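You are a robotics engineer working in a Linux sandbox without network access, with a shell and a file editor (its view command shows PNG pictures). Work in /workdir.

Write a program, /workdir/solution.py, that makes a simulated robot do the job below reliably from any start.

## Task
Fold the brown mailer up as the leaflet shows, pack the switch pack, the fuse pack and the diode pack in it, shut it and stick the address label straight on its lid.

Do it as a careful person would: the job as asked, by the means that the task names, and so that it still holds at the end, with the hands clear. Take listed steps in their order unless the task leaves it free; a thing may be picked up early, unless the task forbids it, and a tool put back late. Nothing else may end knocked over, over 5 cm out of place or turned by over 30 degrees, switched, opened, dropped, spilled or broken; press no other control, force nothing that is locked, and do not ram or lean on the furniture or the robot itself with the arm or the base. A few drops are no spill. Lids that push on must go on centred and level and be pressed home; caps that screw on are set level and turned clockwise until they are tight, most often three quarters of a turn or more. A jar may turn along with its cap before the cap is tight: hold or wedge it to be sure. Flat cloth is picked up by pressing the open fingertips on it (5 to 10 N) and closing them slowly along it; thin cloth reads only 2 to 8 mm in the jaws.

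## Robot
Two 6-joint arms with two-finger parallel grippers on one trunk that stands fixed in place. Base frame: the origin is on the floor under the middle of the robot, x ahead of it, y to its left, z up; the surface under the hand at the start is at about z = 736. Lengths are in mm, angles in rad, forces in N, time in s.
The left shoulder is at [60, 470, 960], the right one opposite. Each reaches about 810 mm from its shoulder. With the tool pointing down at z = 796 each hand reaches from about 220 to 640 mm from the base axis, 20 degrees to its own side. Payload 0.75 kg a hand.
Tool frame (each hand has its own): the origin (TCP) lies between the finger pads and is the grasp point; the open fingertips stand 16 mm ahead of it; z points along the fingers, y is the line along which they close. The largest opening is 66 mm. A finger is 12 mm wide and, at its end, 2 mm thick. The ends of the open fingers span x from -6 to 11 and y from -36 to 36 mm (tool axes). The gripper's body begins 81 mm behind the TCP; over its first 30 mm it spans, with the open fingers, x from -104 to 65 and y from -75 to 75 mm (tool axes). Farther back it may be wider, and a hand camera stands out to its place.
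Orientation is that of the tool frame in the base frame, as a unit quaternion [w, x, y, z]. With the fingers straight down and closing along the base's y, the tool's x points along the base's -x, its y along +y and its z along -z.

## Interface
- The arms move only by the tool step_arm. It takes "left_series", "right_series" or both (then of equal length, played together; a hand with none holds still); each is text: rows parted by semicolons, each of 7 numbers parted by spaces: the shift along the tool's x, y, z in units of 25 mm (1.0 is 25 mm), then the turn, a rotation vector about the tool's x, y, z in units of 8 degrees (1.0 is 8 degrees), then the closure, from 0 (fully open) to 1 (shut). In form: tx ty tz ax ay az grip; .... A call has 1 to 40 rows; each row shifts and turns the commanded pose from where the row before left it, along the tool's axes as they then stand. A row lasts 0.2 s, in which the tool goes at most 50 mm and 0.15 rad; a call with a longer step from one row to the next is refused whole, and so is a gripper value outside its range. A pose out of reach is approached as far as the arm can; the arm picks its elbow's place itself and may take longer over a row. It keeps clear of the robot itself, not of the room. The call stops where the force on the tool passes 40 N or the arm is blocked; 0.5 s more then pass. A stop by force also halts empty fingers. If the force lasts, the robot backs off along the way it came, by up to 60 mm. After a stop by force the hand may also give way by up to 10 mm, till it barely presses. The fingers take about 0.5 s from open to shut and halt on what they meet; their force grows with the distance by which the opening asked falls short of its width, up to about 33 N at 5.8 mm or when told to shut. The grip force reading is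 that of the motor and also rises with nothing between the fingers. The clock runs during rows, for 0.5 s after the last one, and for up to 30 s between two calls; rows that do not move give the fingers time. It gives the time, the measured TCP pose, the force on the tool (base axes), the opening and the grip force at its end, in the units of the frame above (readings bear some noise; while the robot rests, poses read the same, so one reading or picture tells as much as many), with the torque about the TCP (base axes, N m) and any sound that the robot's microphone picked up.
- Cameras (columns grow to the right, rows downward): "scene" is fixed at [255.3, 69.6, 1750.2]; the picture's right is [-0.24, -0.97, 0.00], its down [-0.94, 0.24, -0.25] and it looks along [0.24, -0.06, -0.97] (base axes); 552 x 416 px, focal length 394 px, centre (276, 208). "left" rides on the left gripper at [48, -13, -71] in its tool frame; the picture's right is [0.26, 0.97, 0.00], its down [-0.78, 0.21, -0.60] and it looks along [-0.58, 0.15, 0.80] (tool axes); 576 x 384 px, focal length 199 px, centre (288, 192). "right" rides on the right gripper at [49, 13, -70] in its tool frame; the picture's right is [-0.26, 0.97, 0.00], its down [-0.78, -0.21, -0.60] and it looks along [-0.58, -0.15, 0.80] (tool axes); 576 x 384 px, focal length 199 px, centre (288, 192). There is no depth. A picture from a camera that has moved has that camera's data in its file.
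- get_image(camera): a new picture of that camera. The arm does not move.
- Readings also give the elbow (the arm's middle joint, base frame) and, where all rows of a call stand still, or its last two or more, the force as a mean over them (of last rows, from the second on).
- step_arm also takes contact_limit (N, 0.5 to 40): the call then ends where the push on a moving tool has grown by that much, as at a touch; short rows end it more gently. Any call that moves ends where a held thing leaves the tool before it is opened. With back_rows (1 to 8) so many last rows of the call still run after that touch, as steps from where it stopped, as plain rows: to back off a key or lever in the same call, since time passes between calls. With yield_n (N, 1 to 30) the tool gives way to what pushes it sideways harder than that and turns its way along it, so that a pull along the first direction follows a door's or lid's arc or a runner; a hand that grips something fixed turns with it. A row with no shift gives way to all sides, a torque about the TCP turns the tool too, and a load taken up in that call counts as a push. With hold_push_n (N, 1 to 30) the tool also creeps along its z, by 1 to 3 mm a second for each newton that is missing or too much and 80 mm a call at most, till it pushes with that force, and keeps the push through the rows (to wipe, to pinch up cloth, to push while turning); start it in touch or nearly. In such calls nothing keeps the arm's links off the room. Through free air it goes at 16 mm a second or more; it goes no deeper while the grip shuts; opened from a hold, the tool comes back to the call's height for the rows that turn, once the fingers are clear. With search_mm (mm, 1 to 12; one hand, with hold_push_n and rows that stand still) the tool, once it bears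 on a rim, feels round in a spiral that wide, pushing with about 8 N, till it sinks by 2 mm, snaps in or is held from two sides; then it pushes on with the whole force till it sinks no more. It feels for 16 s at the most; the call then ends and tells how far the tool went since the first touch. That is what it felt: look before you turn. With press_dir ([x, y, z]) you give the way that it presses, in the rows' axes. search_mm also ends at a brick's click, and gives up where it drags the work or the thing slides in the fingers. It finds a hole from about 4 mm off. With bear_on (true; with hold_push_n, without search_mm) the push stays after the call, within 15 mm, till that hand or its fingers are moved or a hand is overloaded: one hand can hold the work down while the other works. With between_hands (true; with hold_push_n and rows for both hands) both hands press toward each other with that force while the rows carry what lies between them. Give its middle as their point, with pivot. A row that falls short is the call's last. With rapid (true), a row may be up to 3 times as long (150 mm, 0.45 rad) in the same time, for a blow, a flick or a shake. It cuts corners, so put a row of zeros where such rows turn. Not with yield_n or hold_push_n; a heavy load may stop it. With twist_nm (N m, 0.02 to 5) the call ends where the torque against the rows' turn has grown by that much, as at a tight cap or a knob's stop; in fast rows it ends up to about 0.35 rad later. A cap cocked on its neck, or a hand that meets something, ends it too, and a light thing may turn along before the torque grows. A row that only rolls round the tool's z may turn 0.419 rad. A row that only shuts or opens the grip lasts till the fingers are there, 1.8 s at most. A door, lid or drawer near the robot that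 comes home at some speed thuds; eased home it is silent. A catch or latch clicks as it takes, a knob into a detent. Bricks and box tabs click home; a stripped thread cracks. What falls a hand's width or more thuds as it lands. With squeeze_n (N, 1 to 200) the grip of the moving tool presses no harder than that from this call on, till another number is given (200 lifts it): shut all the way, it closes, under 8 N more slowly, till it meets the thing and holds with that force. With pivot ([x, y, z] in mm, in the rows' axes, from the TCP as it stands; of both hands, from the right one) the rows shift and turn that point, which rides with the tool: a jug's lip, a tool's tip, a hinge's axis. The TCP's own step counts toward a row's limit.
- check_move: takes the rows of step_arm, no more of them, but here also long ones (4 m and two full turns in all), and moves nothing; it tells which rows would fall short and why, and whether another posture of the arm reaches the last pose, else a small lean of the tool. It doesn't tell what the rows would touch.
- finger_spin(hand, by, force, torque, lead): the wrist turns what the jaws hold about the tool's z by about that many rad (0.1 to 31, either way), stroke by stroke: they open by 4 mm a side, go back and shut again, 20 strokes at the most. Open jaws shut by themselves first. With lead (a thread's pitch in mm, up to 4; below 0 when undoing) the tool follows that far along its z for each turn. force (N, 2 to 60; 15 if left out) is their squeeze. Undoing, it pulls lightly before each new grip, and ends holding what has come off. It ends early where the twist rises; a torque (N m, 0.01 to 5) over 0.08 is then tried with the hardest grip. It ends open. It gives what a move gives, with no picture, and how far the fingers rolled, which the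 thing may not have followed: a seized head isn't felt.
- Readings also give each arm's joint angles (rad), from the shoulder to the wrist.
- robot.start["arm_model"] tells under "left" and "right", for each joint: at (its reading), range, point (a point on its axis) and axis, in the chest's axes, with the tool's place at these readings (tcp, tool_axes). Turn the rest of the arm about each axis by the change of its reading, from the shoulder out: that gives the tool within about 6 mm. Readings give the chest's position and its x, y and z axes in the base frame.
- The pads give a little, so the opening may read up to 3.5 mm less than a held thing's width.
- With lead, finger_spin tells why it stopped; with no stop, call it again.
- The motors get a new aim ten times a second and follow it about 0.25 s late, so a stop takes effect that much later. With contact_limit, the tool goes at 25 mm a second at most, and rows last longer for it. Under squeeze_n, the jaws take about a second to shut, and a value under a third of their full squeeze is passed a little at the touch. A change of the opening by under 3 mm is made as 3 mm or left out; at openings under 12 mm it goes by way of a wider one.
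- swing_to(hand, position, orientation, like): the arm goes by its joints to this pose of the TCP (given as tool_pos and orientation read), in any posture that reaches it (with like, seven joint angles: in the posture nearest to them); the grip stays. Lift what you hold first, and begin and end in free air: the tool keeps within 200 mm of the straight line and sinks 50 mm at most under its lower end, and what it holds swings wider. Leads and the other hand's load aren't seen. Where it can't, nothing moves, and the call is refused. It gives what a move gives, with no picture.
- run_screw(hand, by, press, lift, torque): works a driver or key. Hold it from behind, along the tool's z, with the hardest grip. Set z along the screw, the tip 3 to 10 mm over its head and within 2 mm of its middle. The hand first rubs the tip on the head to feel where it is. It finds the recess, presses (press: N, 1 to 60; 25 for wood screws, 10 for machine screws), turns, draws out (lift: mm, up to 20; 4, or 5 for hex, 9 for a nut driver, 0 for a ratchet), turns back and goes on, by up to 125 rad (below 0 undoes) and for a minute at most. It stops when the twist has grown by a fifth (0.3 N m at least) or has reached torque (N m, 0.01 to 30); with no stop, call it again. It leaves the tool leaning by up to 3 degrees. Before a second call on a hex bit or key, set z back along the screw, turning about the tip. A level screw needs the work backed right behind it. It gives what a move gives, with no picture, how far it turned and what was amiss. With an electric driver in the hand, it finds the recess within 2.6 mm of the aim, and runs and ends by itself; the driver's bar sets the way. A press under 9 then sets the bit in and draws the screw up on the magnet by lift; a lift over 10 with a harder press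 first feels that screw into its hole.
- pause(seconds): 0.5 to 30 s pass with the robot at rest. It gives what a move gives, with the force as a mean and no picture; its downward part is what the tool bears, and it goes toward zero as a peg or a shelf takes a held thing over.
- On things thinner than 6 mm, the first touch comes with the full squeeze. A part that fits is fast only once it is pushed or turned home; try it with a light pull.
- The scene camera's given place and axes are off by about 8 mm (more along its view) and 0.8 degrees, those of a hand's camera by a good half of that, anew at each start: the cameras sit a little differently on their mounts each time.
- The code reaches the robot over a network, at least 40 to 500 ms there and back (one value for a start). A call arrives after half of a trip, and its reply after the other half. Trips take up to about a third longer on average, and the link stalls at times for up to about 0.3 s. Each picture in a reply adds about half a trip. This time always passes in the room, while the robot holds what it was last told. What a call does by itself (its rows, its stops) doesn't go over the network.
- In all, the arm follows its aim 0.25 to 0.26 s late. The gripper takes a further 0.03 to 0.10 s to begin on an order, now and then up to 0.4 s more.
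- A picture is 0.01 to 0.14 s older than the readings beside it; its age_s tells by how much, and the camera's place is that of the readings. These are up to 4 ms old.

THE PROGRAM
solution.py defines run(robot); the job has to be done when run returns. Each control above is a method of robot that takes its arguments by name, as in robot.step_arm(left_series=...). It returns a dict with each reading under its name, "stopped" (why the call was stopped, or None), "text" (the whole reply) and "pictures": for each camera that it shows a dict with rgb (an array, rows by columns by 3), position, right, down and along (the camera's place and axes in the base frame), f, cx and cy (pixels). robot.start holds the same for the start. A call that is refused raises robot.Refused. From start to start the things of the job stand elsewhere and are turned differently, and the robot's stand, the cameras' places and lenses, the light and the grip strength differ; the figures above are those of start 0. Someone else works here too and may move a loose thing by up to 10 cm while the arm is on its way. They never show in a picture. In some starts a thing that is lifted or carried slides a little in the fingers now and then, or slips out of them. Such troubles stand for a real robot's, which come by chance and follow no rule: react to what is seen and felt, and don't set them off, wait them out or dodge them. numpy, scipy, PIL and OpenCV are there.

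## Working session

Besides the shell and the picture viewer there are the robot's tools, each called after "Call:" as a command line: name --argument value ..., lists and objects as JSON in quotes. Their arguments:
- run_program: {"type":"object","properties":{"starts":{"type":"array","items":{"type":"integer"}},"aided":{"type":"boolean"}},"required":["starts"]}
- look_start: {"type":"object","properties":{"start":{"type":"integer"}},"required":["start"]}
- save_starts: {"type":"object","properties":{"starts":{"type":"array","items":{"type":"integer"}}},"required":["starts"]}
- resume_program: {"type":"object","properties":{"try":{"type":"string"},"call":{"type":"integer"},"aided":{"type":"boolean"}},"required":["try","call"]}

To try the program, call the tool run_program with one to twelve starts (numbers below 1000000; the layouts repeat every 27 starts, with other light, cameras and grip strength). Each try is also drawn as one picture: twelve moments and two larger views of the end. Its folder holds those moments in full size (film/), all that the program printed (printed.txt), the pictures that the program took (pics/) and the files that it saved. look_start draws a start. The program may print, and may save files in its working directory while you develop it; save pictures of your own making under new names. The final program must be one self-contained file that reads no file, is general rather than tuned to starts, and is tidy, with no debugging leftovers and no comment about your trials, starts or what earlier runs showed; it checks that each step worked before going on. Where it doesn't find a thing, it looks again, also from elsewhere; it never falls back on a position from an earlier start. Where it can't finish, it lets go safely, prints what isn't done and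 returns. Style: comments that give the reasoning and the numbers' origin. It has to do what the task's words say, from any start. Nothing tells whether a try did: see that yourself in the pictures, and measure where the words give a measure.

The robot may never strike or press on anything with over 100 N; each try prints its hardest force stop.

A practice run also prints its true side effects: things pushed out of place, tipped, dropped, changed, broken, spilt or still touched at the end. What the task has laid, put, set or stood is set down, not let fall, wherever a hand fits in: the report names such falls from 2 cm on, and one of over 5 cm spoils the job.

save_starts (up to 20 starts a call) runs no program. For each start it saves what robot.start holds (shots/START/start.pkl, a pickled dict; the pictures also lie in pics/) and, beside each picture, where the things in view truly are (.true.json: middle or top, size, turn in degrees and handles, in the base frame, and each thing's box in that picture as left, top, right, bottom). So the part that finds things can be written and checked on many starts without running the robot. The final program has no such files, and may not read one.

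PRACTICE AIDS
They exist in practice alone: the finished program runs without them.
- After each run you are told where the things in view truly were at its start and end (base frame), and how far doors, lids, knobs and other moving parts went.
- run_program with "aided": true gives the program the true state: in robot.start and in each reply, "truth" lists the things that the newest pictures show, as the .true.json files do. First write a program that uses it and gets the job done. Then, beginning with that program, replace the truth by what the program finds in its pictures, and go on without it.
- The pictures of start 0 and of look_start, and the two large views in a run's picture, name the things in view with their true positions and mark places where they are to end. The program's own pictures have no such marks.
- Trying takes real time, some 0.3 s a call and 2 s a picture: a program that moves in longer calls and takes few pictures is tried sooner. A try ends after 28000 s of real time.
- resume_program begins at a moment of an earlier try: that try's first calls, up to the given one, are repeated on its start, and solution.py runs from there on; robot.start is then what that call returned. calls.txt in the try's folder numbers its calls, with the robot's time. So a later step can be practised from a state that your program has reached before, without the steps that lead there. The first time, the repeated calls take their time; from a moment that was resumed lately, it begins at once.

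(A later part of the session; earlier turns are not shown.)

```bash
cd /workdir && cat >> src/40_vision.py <<'E'


def fit_mailer(views, mailer, reaches=(8, 5, 3, 2)):
    """Refine where the mailer lies from its outline in these views.  Each camera may
    give a little, by what calibration leaves.  Also gives the number of edge points that fit."""
    sigma = np.r_[0.1, 20, 20, np.tile(np.repeat([0.002, 0.5], 3), len(views))]
    drift = np.zeros(len(sigma))
    for reach in reaches:
        rows, offsets = [], []
        for k, view in enumerate(views):
            edges, offset = outline_offsets(view, mailer, reach)
            row = np.zeros((len(offset), len(sigma)))
            row[:, :3] = edge_wrenches(edges, mailer.pose)[:, 2:5]
            row[:, 3 + 6 * k:9 + 6 * k] = -edge_wrenches(edges, view.pose)
            rows.append(row)
            offsets.append(offset)
        offsets = np.concatenate(offsets)
        step, _ = robust_step(np.concatenate(rows), offsets, reach / 5, np.diag(sigma ** -2), drift)
        drift += step
        mailer = mailer.at(mailer.pose @ nudge(np.r_[0, 0, step[:3], 0]))
        for k, view in enumerate(views):
            view.pose = view.pose @ nudge(step[3 + 6 * k:9 + 6 * k])
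    return mailer, (abs(offsets) < 0.7).sum()
E
python3 - <<'E'
p='/workdir/src/40_vision.py'; s=open(p).read()
s=s.replace("""        point, slope = apply(inverse(view.pose), edges.point), edges.slope @ view.pose[:3, :3]
        step, information = robust_step(-np.c_[np.cross(point, slope), slope], offset,
                                        reach / 5, stiffness, np.zeros(6))
""","""        step, information = robust_step(-edge_wrenches(edges, view.pose), offset, reach / 5, stiffness, np.zeros(6))
""").replace("    return information, offset\n","    return information, (abs(offset) < 0.7).sum()\n").replace("twist, the number of edge points that fit and their scatter.","twist and the number of edge points that fit.")
s=s.replace("def robust_step(",'''def edge_wrenches(edges, frame):
    """How far (px) each edge moves per unit of a twist given in this frame."""
    point, slope = apply(inverse(frame), edges.point), edges.slope @ frame[:3, :3]
    return np.c_[np.cross(point, slope), slope]


def robust_step(''')
s=s.replace("weight = EDGE_WEIGHT / (1","weight = 1 / (1").replace('''# Neighbouring edge points share their errors, so each counts as if it were good to 1 px only.
EDGE_WEIGHT = 1.0


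''','')
open(p,'w').write(s)
E
cat > src/55_strokes.py <<'E'
# ---------------------------------------------------------------------------
# Strokes: what a hand does, told in the mailer's frame
# ---------------------------------------------------------------------------
# A stroke can be made in many ways, with the hand leaning this way or that.
# All of them are worked out together, so that the arms can take their pick.

DOWN = turn(Y, 180)
ALL_ROUND = np.arange(0, 360, 15)

# axes: the tool's orientation.  spot: where it touches, on the flat blank.  finger: the
# one that touches (+-1, along the tool's y).  follow: the share of a panel's turn that the tool makes too.
Ways = namedtuple('Ways', 'axes spot finger follow cost')
# A pose on a stroke, for each way.  shape is how the mailer is bent by then;
# the hand has to be clear of all its panels but those named in touching.
Key = namedtuple('Key', 'tool gap shape touching speed push wait', defaults=((), 60.0, NO_PUSH, 0.0))


def leaning(azimuth, elevation, roll):
    """The orientation that has the wrist in this direction from the tip.  At roll 180
    the big camera is uppermost; at 90 the finger +1 is, at 270 the finger -1."""
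    return turn(Z, azimuth) @ turn(Y, 90 - np.asarray(elevation)) @ DOWN @ turn(Z, -np.asarray(roll))


def all_ways(spots, azimuths, elevations, rolls, fingers=(1,), follows=(0,)):
    spot, azimuth, elevation, roll, finger, follow = map(np.array, zip(*itertools.product(
        spots, azimuths, elevations, rolls, fingers, follows)))
    return Ways(leaning(azimuth, elevation, roll), spot.astype(float), finger, follow, np.zeros(len(spot)))


def some(ways, index):
    return Ways(*(values[index] for values in ways))


def fingertip(finger, gap):
    return TIP + np.multiply.outer(finger, Y) * gap / 2


def touching(axes, finger, gap, point, toward):
    """The tool pose in which the fingertip's corner that leads in this direction is at the point."""
    lead = np.clip(8 * dot(axes[..., :3, 0], toward), -1, 1)
    return placed(axes, fingertip(finger, gap) + np.multiply.outer(lead, X) * np.ptp(TIP_X) / 2, point)


def backed_off(key, back=30.0, up=12.0):
    return key._replace(tool=shift(up * Z) @ key.tool @ shift(-back * Z), speed=100.0, push=NO_PUSH, wait=0.0)


class Stroke:
    """The ways in which keys_for(shape, ways) leaves the hand clear of table and mailer."""

    def __init__(self, shape, ways, keys_for, also_clear_of=()):
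        self.keys_for = keys_for
        keys = keys_for(shape, ways)
        middle = keys[len(keys) // 2]
        room, alive = np.full(len(ways.cost), np.inf), np.arange(len(ways.cost))
        for key in keys[len(keys) // 2:] + keys[:len(keys) // 2] + [middle._replace(shape=s) for s in also_clear_of]:
            hand = hand_balls(key.gap)
            balls = moved_balls(key.tool[alive], hand)
            gaps = np.minimum(key.shape.distance(balls[..., :3], [n for n in NAMES if n not in key.touching]),
                              balls[..., 2]) - hand[:, 3]
            # The farther from the working tip, the less sure is a ball's place relative to the card.
            wanted = np.clip(0.15 * norm(hand[:, :3] - fingertip(ways.finger[alive], key.gap)[:, None]), 0, 12)
            room[alive] = np.minimum(room[alive], ((gaps + 1) / (wanted + 1)).min(1))
            alive = alive[room[alive] > 0.3]
        self.ways = some(ways._replace(cost=ways.cost + 2 * np.maximum(1 - room, 0)), alive)
        self.keys = [key._replace(tool=key.tool[alive]) for key in keys]

    def single(self, index, shape):
        """The keys of one way, for the mailer's shape as it is known now."""
        return [key._replace(tool=key.tool[0]) for key in self.keys_for(shape, some(self.ways, [index]))]


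def pressing(shape, spots, also_clear_of=()):
    """The shut fingertips come down on one of these spots (in the mailer's frame)."""
    def keys_for(shape, ways):
        on = Key(touching(ways.axes, 1, 0, ways.spot, -Z), 0, shape)
        return [backed_off(on, 20, 25), on]

    ways = all_ways(spots, ALL_ROUND[::2], (43, 54, 68), (90, 135, 180, 225, 270))
    return Stroke(shape, ways, keys_for, also_clear_of)


def flap_length(name):
    panel = PANELS[name]
    return ((panel.outline - panel.hinge[:2]) @ panel.outward[:2]).max()


def spots_on(name, out, along, z=0.0):
    """Points of the blank that far out from a panel's hinge and along it; z = 0 is the underside."""
    panel = PANELS[name]
    return [panel.hinge * LEVEL + o * panel.outward + a * hinge_axis(name) + z * Z
            for o in np.atleast_1d(out) for a in along]


def scooping(name, spots, azimuths, elevations):
    """Ways with the hand open and leaning outward, where the lower finger does the work."""
    ways = all_ways(spots, heading(PANELS[name].outward) + np.array(azimuths), elevations, (90, 270))
    askew = 1 + dot(unit(ways.axes[:, :3, 2] * LEVEL), PANELS[name].outward)
    return ways._replace(finger=-np.sign(ways.axes[:, 2, 1]), cost=4 * askew)


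def prying(shape, name, along, goal=42.0, force=10.0, speed=50.0):
    """Raise a flap that lies flat.  No finger gets under 3 mm card on a table, but one
    that presses on the cut edge, toward the hinge, carries it up by friction."""
    def keys_for(shape, ways):
        def key(angle, out, **more):
            frame = shape.bent({name: angle}).frame[name]
            inward = -rotate(frame, PANELS[name].outward)
            tool = touching(ways.axes, ways.finger, OPEN, apply(frame, ways.spot) - out * inward, inward)
            return Key(tool, OPEN, shape, (name,), push=force * inward * (out <= 0), **more)

        beside, off = key(0, 1.5), key(goal, 8)
        return ([backed_off(beside, 10, 25), beside]
                + [key(angle, 0, speed=speed) for angle in np.linspace(goal / 3, goal, 3)] + [off, backed_off(off)])

    spots = spots_on(name, flap_length(name), along)
    return Stroke(shape, scooping(name, spots, range(-45, 46, 15), (42, 52)), keys_for)


def sweeping(shape, name, ways, goal, gap=0.0, dwell=0.0, lead=6.0, rubbing=(), back_to=0.0):
    """Push a panel's underside, without sliding on it, until the hinges have the goal's
    angles; dwell; then ease off along the same arc, to the share back_to of the way."""
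    def keys_for(shape, ways):
        def key(share, off=0.0):
            bent = shape.bent({n: (1 - share) * shape.angles[n] + share * goal[n] for n in goal})
            frame = bent.frame[name]
            axis = rotate(frame, hinge_axis(next(iter(goal))))
            axes = turn(axis, ways.follow * share * sum(goal[n] - shape.angles[n] for n in goal)) @ ways.axes
            point = apply(frame, ways.spot - off * Z)
            point[:, 2] = np.maximum(point[:, 2], 3.0)
            return Key(touching(axes, ways.finger, gap, point, frame[:3, 2]), gap, bent, rubbing)

        first, last = key(0, lead), key(back_to, lead)
        arc = [key(share) for share in np.linspace(0, 1, 7)[1:]]
        home = [key(share) for share in np.linspace(1, back_to, 5)[1:-1]]
        return [backed_off(first), first, *arc[:-1], arc[-1]._replace(wait=dwell), *home, last, backed_off(last)]

    return Stroke(shape, ways, keys_for)
E
cat > src/60_bench.py <<'E'
# ---------------------------------------------------------------------------
# The bench: knowing where things are, and getting about among them
# ---------------------------------------------------------------------------

# With these joints a hand hangs in front of its shoulder, out of the scene camera's way.
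PARKED = np.array([0.0, -0.09, 1.78, 0.0, 1.45, 0.0])
# How large the errors in Arm.set_errors are expected to be, from the robot's description.
ERROR_SIZES = np.repeat([0.03, 0.03, 0.008, 4.0, 0.005, 3.0], 3)


class Bench:
    def __init__(self, robot):
        self.rig = Rig(robot)
        self.random = np.random.default_rng(0)
        self.mailer = self.room = self.label = None
        self.packs = {}  # those still on the table

    @property
    def shape(self):
        return self.mailer.at(np.eye(4))

    # Getting about

    def clearance(self, arm, joints, gap, other_balls):
        balls = arm.balls(joints, gap)
        nearest = np.minimum(self.mailer.distance(balls[..., :3]), balls[..., 2] - self.rig.table_z)
        return np.min([(nearest - balls[..., 3]).min(-1), self.room.clearance(balls),
                       balls_apart(balls, other_balls)], 0)

    def route(self, arm, goal, gap, other_balls, wanted=30.0):
        """Joints that lead to the goal and keep clear of everything, or None.  Detours
        lift the arm at the shoulder near either end and, failing that, stray at random."""
        lift = -np.eye(6)[1]
        detours = [[]] + [[arm.q + a * lift, goal + b * lift] for a, b in
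                          sorted(itertools.product((0.0, 0.12, 0.3, 0.55), repeat=2), key=sum)[1:]]
        stray = self.random.normal(size=(120, 3, 6)) * [0.2, 0.1, 0.25, 0.2, 0.2, 0.2]
        detours += [[arm.q + a + 0.15 * lift, (arm.q + goal) / 2 + b + 0.5 * lift, goal + c + 0.15 * lift]
                    for a, b, c in stray]
        best = (np.inf, None)
        for detour in detours:
            stops = [arm.q, *(np.clip(q, JOINT_LOW, JOINT_HIGH) for q in detour), goal]
            joints = np.concatenate([[arm.q]] + [joint_line(a, b) for a, b in zip(stops, stops[1:])])
            fine = ndimage.zoom(joints, (3, 1), order=1, mode='nearest')
            clear = np.min([self.clearance(arm, fine, g, other_balls) for g in {arm.gap, gap}], 0)
            # Near its ends the route cannot be much clearer than they are.
            way = np.r_[0, np.cumsum(norm(np.diff(arm.tool(fine)[:, :3, 3], axis=0)))]
            needed = np.minimum(wanted, np.minimum(clear[0] + 0.15 * way, clear[-1] + 0.15 * (way[-1] - way)))
            lack = (needed - clear).max()
            if lack < best[0] and clear.min() > min(6, clear[0] - 2, clear[-1] - 2):
                best = (lack, joints[1:])
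                if lack < 3:
                    break
        return best[1]

    def travel(self, goals, wanted=30.0):
        """Bring one or both arms to their goals, each given as (joints, opening)."""
        for order in itertools.permutations(goals):
            standing = {arm: arm.balls(arm.q, arm.gap) for arm in self.rig.arms}
            paths = []
            for arm in order:
                joints = self.route(arm, *goals[arm], standing[self.rig.other(arm)], wanted)
                if joints is None:
                    break
                standing[arm] = arm.balls(*goals[arm])
                paths.append(Path(arm).through(joints, goals[arm][1], NO_PUSH).wait())
            else:
                steps = np.arange(max(len(path.rows) for path in paths))
                swept = [path.arm.balls(np.array([row.q for row in path.rows]).take(steps, 0, mode='clip'), OPEN)
                         for path in paths]
                for together in [paths] if balls_apart(swept[0], swept[-1]).min() > 25 else zip(paths):
                    self.rig.move(*together)
                return
        raise Setback('there is no clear way for the arms')

    def park(self, *arms):
        self.travel({arm: (PARKED, OPEN) for arm in arms or self.rig.arms})

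    def viewpoints(self, arm, target, distances, clear=40.0, elevations=(40, 88)):
        """Random postures in which the hand's camera has the target in the part
        of its picture that the fingers leave free."""
        count = 1500
        axes = leaning(*self.random.uniform([0, elevations[0], 0], [360, elevations[1], 360], (count, 3)).T)
        aim = turn(X, self.random.uniform(-25, -5, count)) @ turn(Y, self.random.uniform(-15, 15, count))
        camera = shift(target) @ axes @ shift(np.outer(self.random.uniform(*distances, count), -Z)) @ aim
        joints = arm.solve(camera @ inverse(arm.mount))
        joints = joints[(joint_margin(joints) > 0.1) & (abs(joints[:, 3]) < 1.6)]
        other = self.rig.other(arm)
        return joints[self.clearance(arm, joints, OPEN, other.balls(other.q, other.gap)) > clear]

    # Finding things

    def survey(self, view):
        """Find the packs, the label and the obstacles in a scene picture taken with the arms parked."""
        z = self.rig.table_z
        found = {name: spot(view, name, (480, 50, z + PACK_HEIGHT), 330, range(0, 180, 10), 3) for name in PACKS}
        score, self.label = spot(view, 'label', (560, 100, z + LABEL_HEIGHT), 280, range(-175, 0, 5), 3)
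        self.packs = {name: pose for name, (score, pose) in found.items()}
        self.room = Room(view, self.mailer, self.packs, self.label)

    def calibrate(self):
        """The flat blank is a target of known shape.  Pictures of it from many postures
        give each arm's errors, the table's height and the scene camera's true pose."""
        rig = self.rig
        scene = rig.view()
        score, self.mailer = search(scene, Mailer(shift([450, -130, rig.table_z])), 300, range(0, 360, 4))
        if score < 0.6:
            raise Setback('the blank is not in sight')
        self.survey(scene)
        sightings = {arm: self.sight_blank(arm) for arm in rig.arms}

        def misfit(x):
            rows = [x[4:]]
            for arm, errors in zip(rig.arms, x[4:].reshape(2, -1)):
                arm.set_errors(errors * ERROR_SIZES)
                readings, cameras, weights = sightings[arm]
                off = twist_of(inverse(lying(*x[:4]) @ cameras) @ arm.tool(readings + arm.zero) @ arm.mount)
                rows.append(np.einsum('nij,nj->ni', weights, off).ravel())
            return np.concatenate(rows)

        first = np.r_[self.mailer.pose[:3, 3], yaw_of(self.mailer.pose), np.zeros(2 * len(ERROR_SIZES))]
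        best = optimize.least_squares(misfit, first, loss='soft_l1', f_scale=2.0).x
        scatter = np.sqrt(np.mean(misfit(best) ** 2))
        for arm in rig.arms:
            arm.q = arm.joints()
        rig.table_z, self.mailer = best[2], Mailer(lying(*best[:4]))
        scene = rig.view()
        self.locate_camera(scene, 40)
        rig.scene_pose = scene.pose = self.mailer.pose @ scene.pose
        self.survey(scene)
        return scatter

    def locate_camera(self, view, spread):
        """Give the view its pose in the flat blank's frame."""
        _, seen = search(view, self.mailer, spread, yaw_of(self.mailer.pose) + np.arange(-10, 11, 2))
        view.pose = inverse(seen.pose) @ view.pose
        return fit_camera(view, Mailer())

    def sight_blank(self, arm, count=11):
        """Joint readings, camera poses in the blank's frame and their weights, from postures far apart."""
        postures = np.concatenate([self.viewpoints(arm, apply(self.mailer.pose, [x, y, 0]), (170, 330), 70, (30, 88))
                                   for x, y in ((0, 0), (0, 140), (-80, 40), (80, 40))])
        chosen = [arm.q]
        for _ in range(count):
            apart = norm((postures[:, None] - chosen) * [3, 3, 3, 1.2, 1.5, 0.6]).min(1)
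            chosen.append(postures[apart.argmax()])
        sightings, chosen = [], chosen[1:]
        while chosen:
            self.travel({arm: (chosen.pop(np.argmin(norm(np.array(chosen) - arm.q))), OPEN)}, wanted=60)
            view = self.rig.view(arm)
            information, fitting = self.locate_camera(view, 70)
            if fitting > 70:
                # The encoders' steps alone leave 1.5 mrad and 0.4 mm.
                doubt = np.linalg.inv(information) + np.diag(np.repeat([0.0015, 0.4], 3) ** 2)
                sightings.append((arm.joints() - arm.zero, view.pose, np.linalg.cholesky(np.linalg.inv(doubt)).T))
        self.park(arm)
        if len(sightings) < 6:
            raise Setback(f'the {arm.name} camera saw too little of the blank')
        return tuple(map(np.array, zip(*sightings)))

    def look(self, *arms):
        """Bring the mailer's pose up to date from the scene camera and these arms' cameras."""
        views = [self.rig.view(arm) for arm in (None, *arms)]
        _, found = search(views[0], self.mailer, 130, yaw_of(self.mailer.pose) + np.arange(-30, 31, 3))
        if norm(found.pose[:3, 3] - self.mailer.pose[:3, 3]) > 8 or abs(yaw_of(inverse(found.pose) @ self.mailer.pose)) > 4:
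            self.mailer = found
        self.mailer, _ = fit_mailer(views[:1], self.mailer, (5, 3, 2))
        self.mailer, fitting = fit_mailer(views, self.mailer)
        return fitting
E
cat > dev/x_cal.py <<'E'
def run(robot):
    b=Bench(Spy(robot)); rig=b.rig
    rig.move(*[Path(a).through(joint_line(a.q,PARKED)) for a in rig.arms])
    t=time.process_time(); log('scatter',b.calibrate(),time.process_time()-t); log(b.mailer.pose[:3,3],yaw_of(b.mailer.pose),SPY.tstr(),[SPY.truth[k]['foot_top_z'] for k in ('brown mailer','address label')])
    for a in rig.arms: log(a.zero*1000,twist_of(inverse(a.nominal_mount)@a.mount)*np.repeat([1000,1],3))
    save(b,'cal')
    raise SystemExit('test')
E
cat >> dev/hooks.py <<'E'
def save(b,tag):
    rig=b.rig
    st=dict(n=SPY.n,truth=SPY.truth,arms=[dict(a.__dict__) for a in rig.arms],rig={k:v for k,v in rig.__dict__.items() if k not in('robot','left','right','arms')},
            pose=b.mailer.pose,angles=b.mailer.angles,room=b.room.__dict__,rest={k:v for k,v in b.__dict__.items() if k not in('rig','mailer','room')})
    import gzip; pickle.dump(st,gzip.open(f'state_{SPY.n}.gz','wb',1)); log('SAVED',tag)
def load(b):
    """resume: find the saved state whose readings equal robot.start"""
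    import gzip,glob
    for f in open('/workdir/dev/resume.txt').read().split():
        st=pickle.load(gzip.open(f'/workdir/runs/{f}.gz'))
        if all(norm(np.subtract(st['arms'][0]['reply'][k],SPY.start[k]))<3 for k in('left_tool_pos','right_tool_pos')) and abs(st['arms'][0]['reply']['time']-SPY.start['time'])<30: break
    else: raise SystemExit('no state matches')
    SPY.n=st['n']; SPY.truth={**st['truth'],**SPY.truth}
    for a,d in zip(b.rig.arms,st['arms']): a.__dict__.update(d)
    b.rig.__dict__.update(st['rig']); b.mailer=Mailer(st['pose'],st['angles']); b.room=Room.__new__(Room); b.room.__dict__.update(st['room']); b.__dict__.update(st['rest'])
E
python3 build.py dev/x_cal.py
```

```text
(no output)
```

Call:
run_program --starts '[1]' --aided true

```text
start 1: the program crashed; ended at 122 s after 52 calls; force stops 0; side effects: none; picture: runs/024_start1/film.png
truly, at the start (base frame, mm): brown mailer middle [408.0, -194.0, 744.0], turned -116.0 degrees; switch pack middle [297.0, 167.0, 751.0], turned -8.0 degrees; brown mailer inside top [412.0, -196.0, 746.0], turned -116.0 degrees; fuse pack middle [301.0, -8.0, 751.0], turned -22.0 degrees; diode pack middle [427.0, 106.0, 751.0], turned -116.0 degrees; address label middle [508.0, 169.0, 818.0], turned -57.0 degrees; brown mailer left front ear middle [379.0, -66.0, 744.0], turned to -0.0 degrees (shut 90.0, open 0.0); brown mailer front wall middle [334.0, -158.0, 744.0], turned to 0.0 degrees (shut 90.0, open 0.0); brown mailer right front ear middle [291.0, -251.0, 744.0], turned to -0.0 degrees (shut 90.0, open 0.0); brown mailer left inner wall middle [488.0, -28.0, 744.0], turned to -0.0 degrees (shut 90.0, open 0.0); label feeder middle [558.0, 202.0, 780.0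], turned -57.0 degrees; brown mailer left wall top middle [473.0, -59.0, 744.0], turned to -0.0 degrees (shut 90.0, open 0.0); brown mailer right outer wall middle [359.0, -298.0, 744.0], turned to -0.0 degrees (shut 90.0, open 0.0); brown mailer left outer wall middle [458.0, -90.0, 744.0], turned to -0.0 degrees (shut 90.0, open 0.0); brown mailer right wall top middle [344.0, -329.0, 744.0], turned to -0.0 degrees (shut 90.0, open 0.0); brown mailer right inner wall middle [329.0, -360.0, 744.0], turned to -0.0 degrees (shut 90.0, open 0.0)
truly, at the end (base frame, mm): brown mailer middle [408.0, -194.0, 744.0], turned -116.0 degrees; switch pack middle [297.0, 167.0, 751.0], turned -8.0 degrees; brown mailer inside top [412.0, -196.0, 746.0], turned -116.0 degrees; fuse pack middle [301.0, -8.0, 751.0], turned -22.0 degrees; diode pack middle [427.0, 106.0, 751.0], turned -116.0 degrees; address label middle [508.0, 169.0, 818.0], turned -57.0 degrees; thumb screw middle [512.0, -589.0, 801.0], turned -82.0 degrees; brown mailer right inner wall middle [329.0, -360.0, 744.0], turned to -0.0 degrees (shut 90.0, open 0.0); brown mailer right wall top middle [344.0, -329.0, 744.0], turned to -0.0 degrees (shut 90.0, open 0.0); brown mailer right outer wall middle [359.0, -298.0, 744.0], turned to -0.0 degrees (shut 90.0, open 0.0); brown mailer right back ear middle [438.0, -322.0, 744.0], turned to 0.0 degrees (shut 90.0, open 0.0); brown mailer right lid wing middle [515.0, -351.0, 744.0], turned to 0.0 degrees (shut 90.0, open 0.0); brown mailer right front ear middle [291.0, -251.0, 744.0], turned to -0.0 degrees (shut 90.0, open 0.0); case cover middle [539.0, -688.0, 802.0], turned -82.0 degrees; grip clip middle [582.0, -646.0, 786.0], turned -82.0 degrees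; thumb screw middle [530.0, -730.0, 801.0], turned -82.0 degrees
truly, parts that move: brown mailer left front ear turns from 90 (shut) to 0 (open) degrees: -0 at the start, -0 to -0 on the way, -0 at the end; brown mailer front wall turns from 90 (shut) to 0 (open) degrees: 0 at the start, 0 to 0 on the way, 0 at the end; brown mailer right front ear turns from 90 (shut) to 0 (open) degrees: -0 at the start, -0 to -0 on the way, -0 at the end; brown mailer left inner wall turns from 90 (shut) to 0 (open) degrees: -0 at the start, -0 to -0 on the way, -0 at the end; brown mailer left wall top turns from 90 (shut) to 0 (open) degrees: -0 at the start, -0 to -0 on the way, -0 at the end; brown mailer right outer wall turns from 90 (shut) to 0 (open) degrees: -0 at the start, -0 to -0 on the way, -0 at the end; brown mailer left outer wall turns from 90 (shut) to 0 (open) degrees: -0 at the start, -0 to -0 on the way, -0 at the end; brown mailer right wall top turns from 90 (shut) to 0 (open) degrees: -0 at the start, -0 to -0 on the way, -0 at the end
test
```

```bash
cd /workdir && cat runs/024_start1/log.txt; tail -3 runs/024_start1/calls.txt; ls -la runs/024_start1
```

```text
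52 121s scatter 0.9119626113104932 4.715201566999999
52 121s [ 411.2 -193.1  744.2] -115.57863363258899 M[408, -194, 744]/-116/0  [[743.0, 746.0], [818.0, 819.0]]
52 121s [-13.   -5.8  -6.1  44.1  -9.2   3.7] [-0.9 -4.8 -4.2  4.2 -2.2  6.3]
52 121s [ 10.1   5.5  -4.7 -35.2  -8.3 -34.3] [-7.1 -0.5 -2.3 -3.  -1.4 -1.2]
52 121s SAVED cal
50 116.4 s get_image
51 121.0 s step_arm
52 121.8 s get_image
total 4800
drwxr-xr-x  4 agent agent    4096 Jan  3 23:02 .
drwxr-xr-x 36 agent agent    4096 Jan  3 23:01 ..
-rw-r--r--  1 agent agent    1011 Jan  1  1970 calls.txt
drwxr-xr-x  2 agent agent    4096 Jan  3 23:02 film
-rw-r--r--  1 agent agent 1402392 Jan  1  1970 film.png
-rw-r--r--  1 agent agent  202226 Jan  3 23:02 log.pkl
-rw-r--r--  1 agent agent     337 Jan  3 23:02 log.txt
drwxr-xr-x  2 agent agent    4096 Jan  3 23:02 pics
-rw-r--r--  1 agent agent       5 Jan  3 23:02 printed.txt
-rw-r--r--  1 agent agent   61155 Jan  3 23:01 solution.py
-rw-r--r--  1 agent agent 3214105 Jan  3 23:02 state_52.gz
```

```bash
cd /workdir; ls; wc -l src/*.py dev/*.py
```

```text
build.py
dev
lib.py
pics
runs
shots
solution.py
src
start0
tru.py
v
   20 src/00_head.py
   99 src/10_geometry.py
  137 src/20_mailer.py
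   84 src/30_kinematics.py
  210 src/35_arms.py
  192 src/40_vision.py
  133 src/50_room.py
  138 src/55_strokes.py
  168 src/60_bench.py
   80 dev/base.py
   21 dev/cal1.py
   27 dev/cal2.py
   17 dev/cal3.py
   34 dev/cal4.py
   18 dev/cal5.py
   20 dev/col.py
   43 dev/hooks.py
   10 dev/lg.py
  125 dev/mot.py
   53 dev/rect0.py
   49 dev/rect1.py
   12 dev/sheet.py
   21 dev/t1.py
   26 dev/t2.py
   32 dev/t3.py
   13 dev/t4.py
   13 dev/t5.py
   13 dev/util.py
    7 dev/x_cal.py
    9 dev/x_park.py
 1824 total
```

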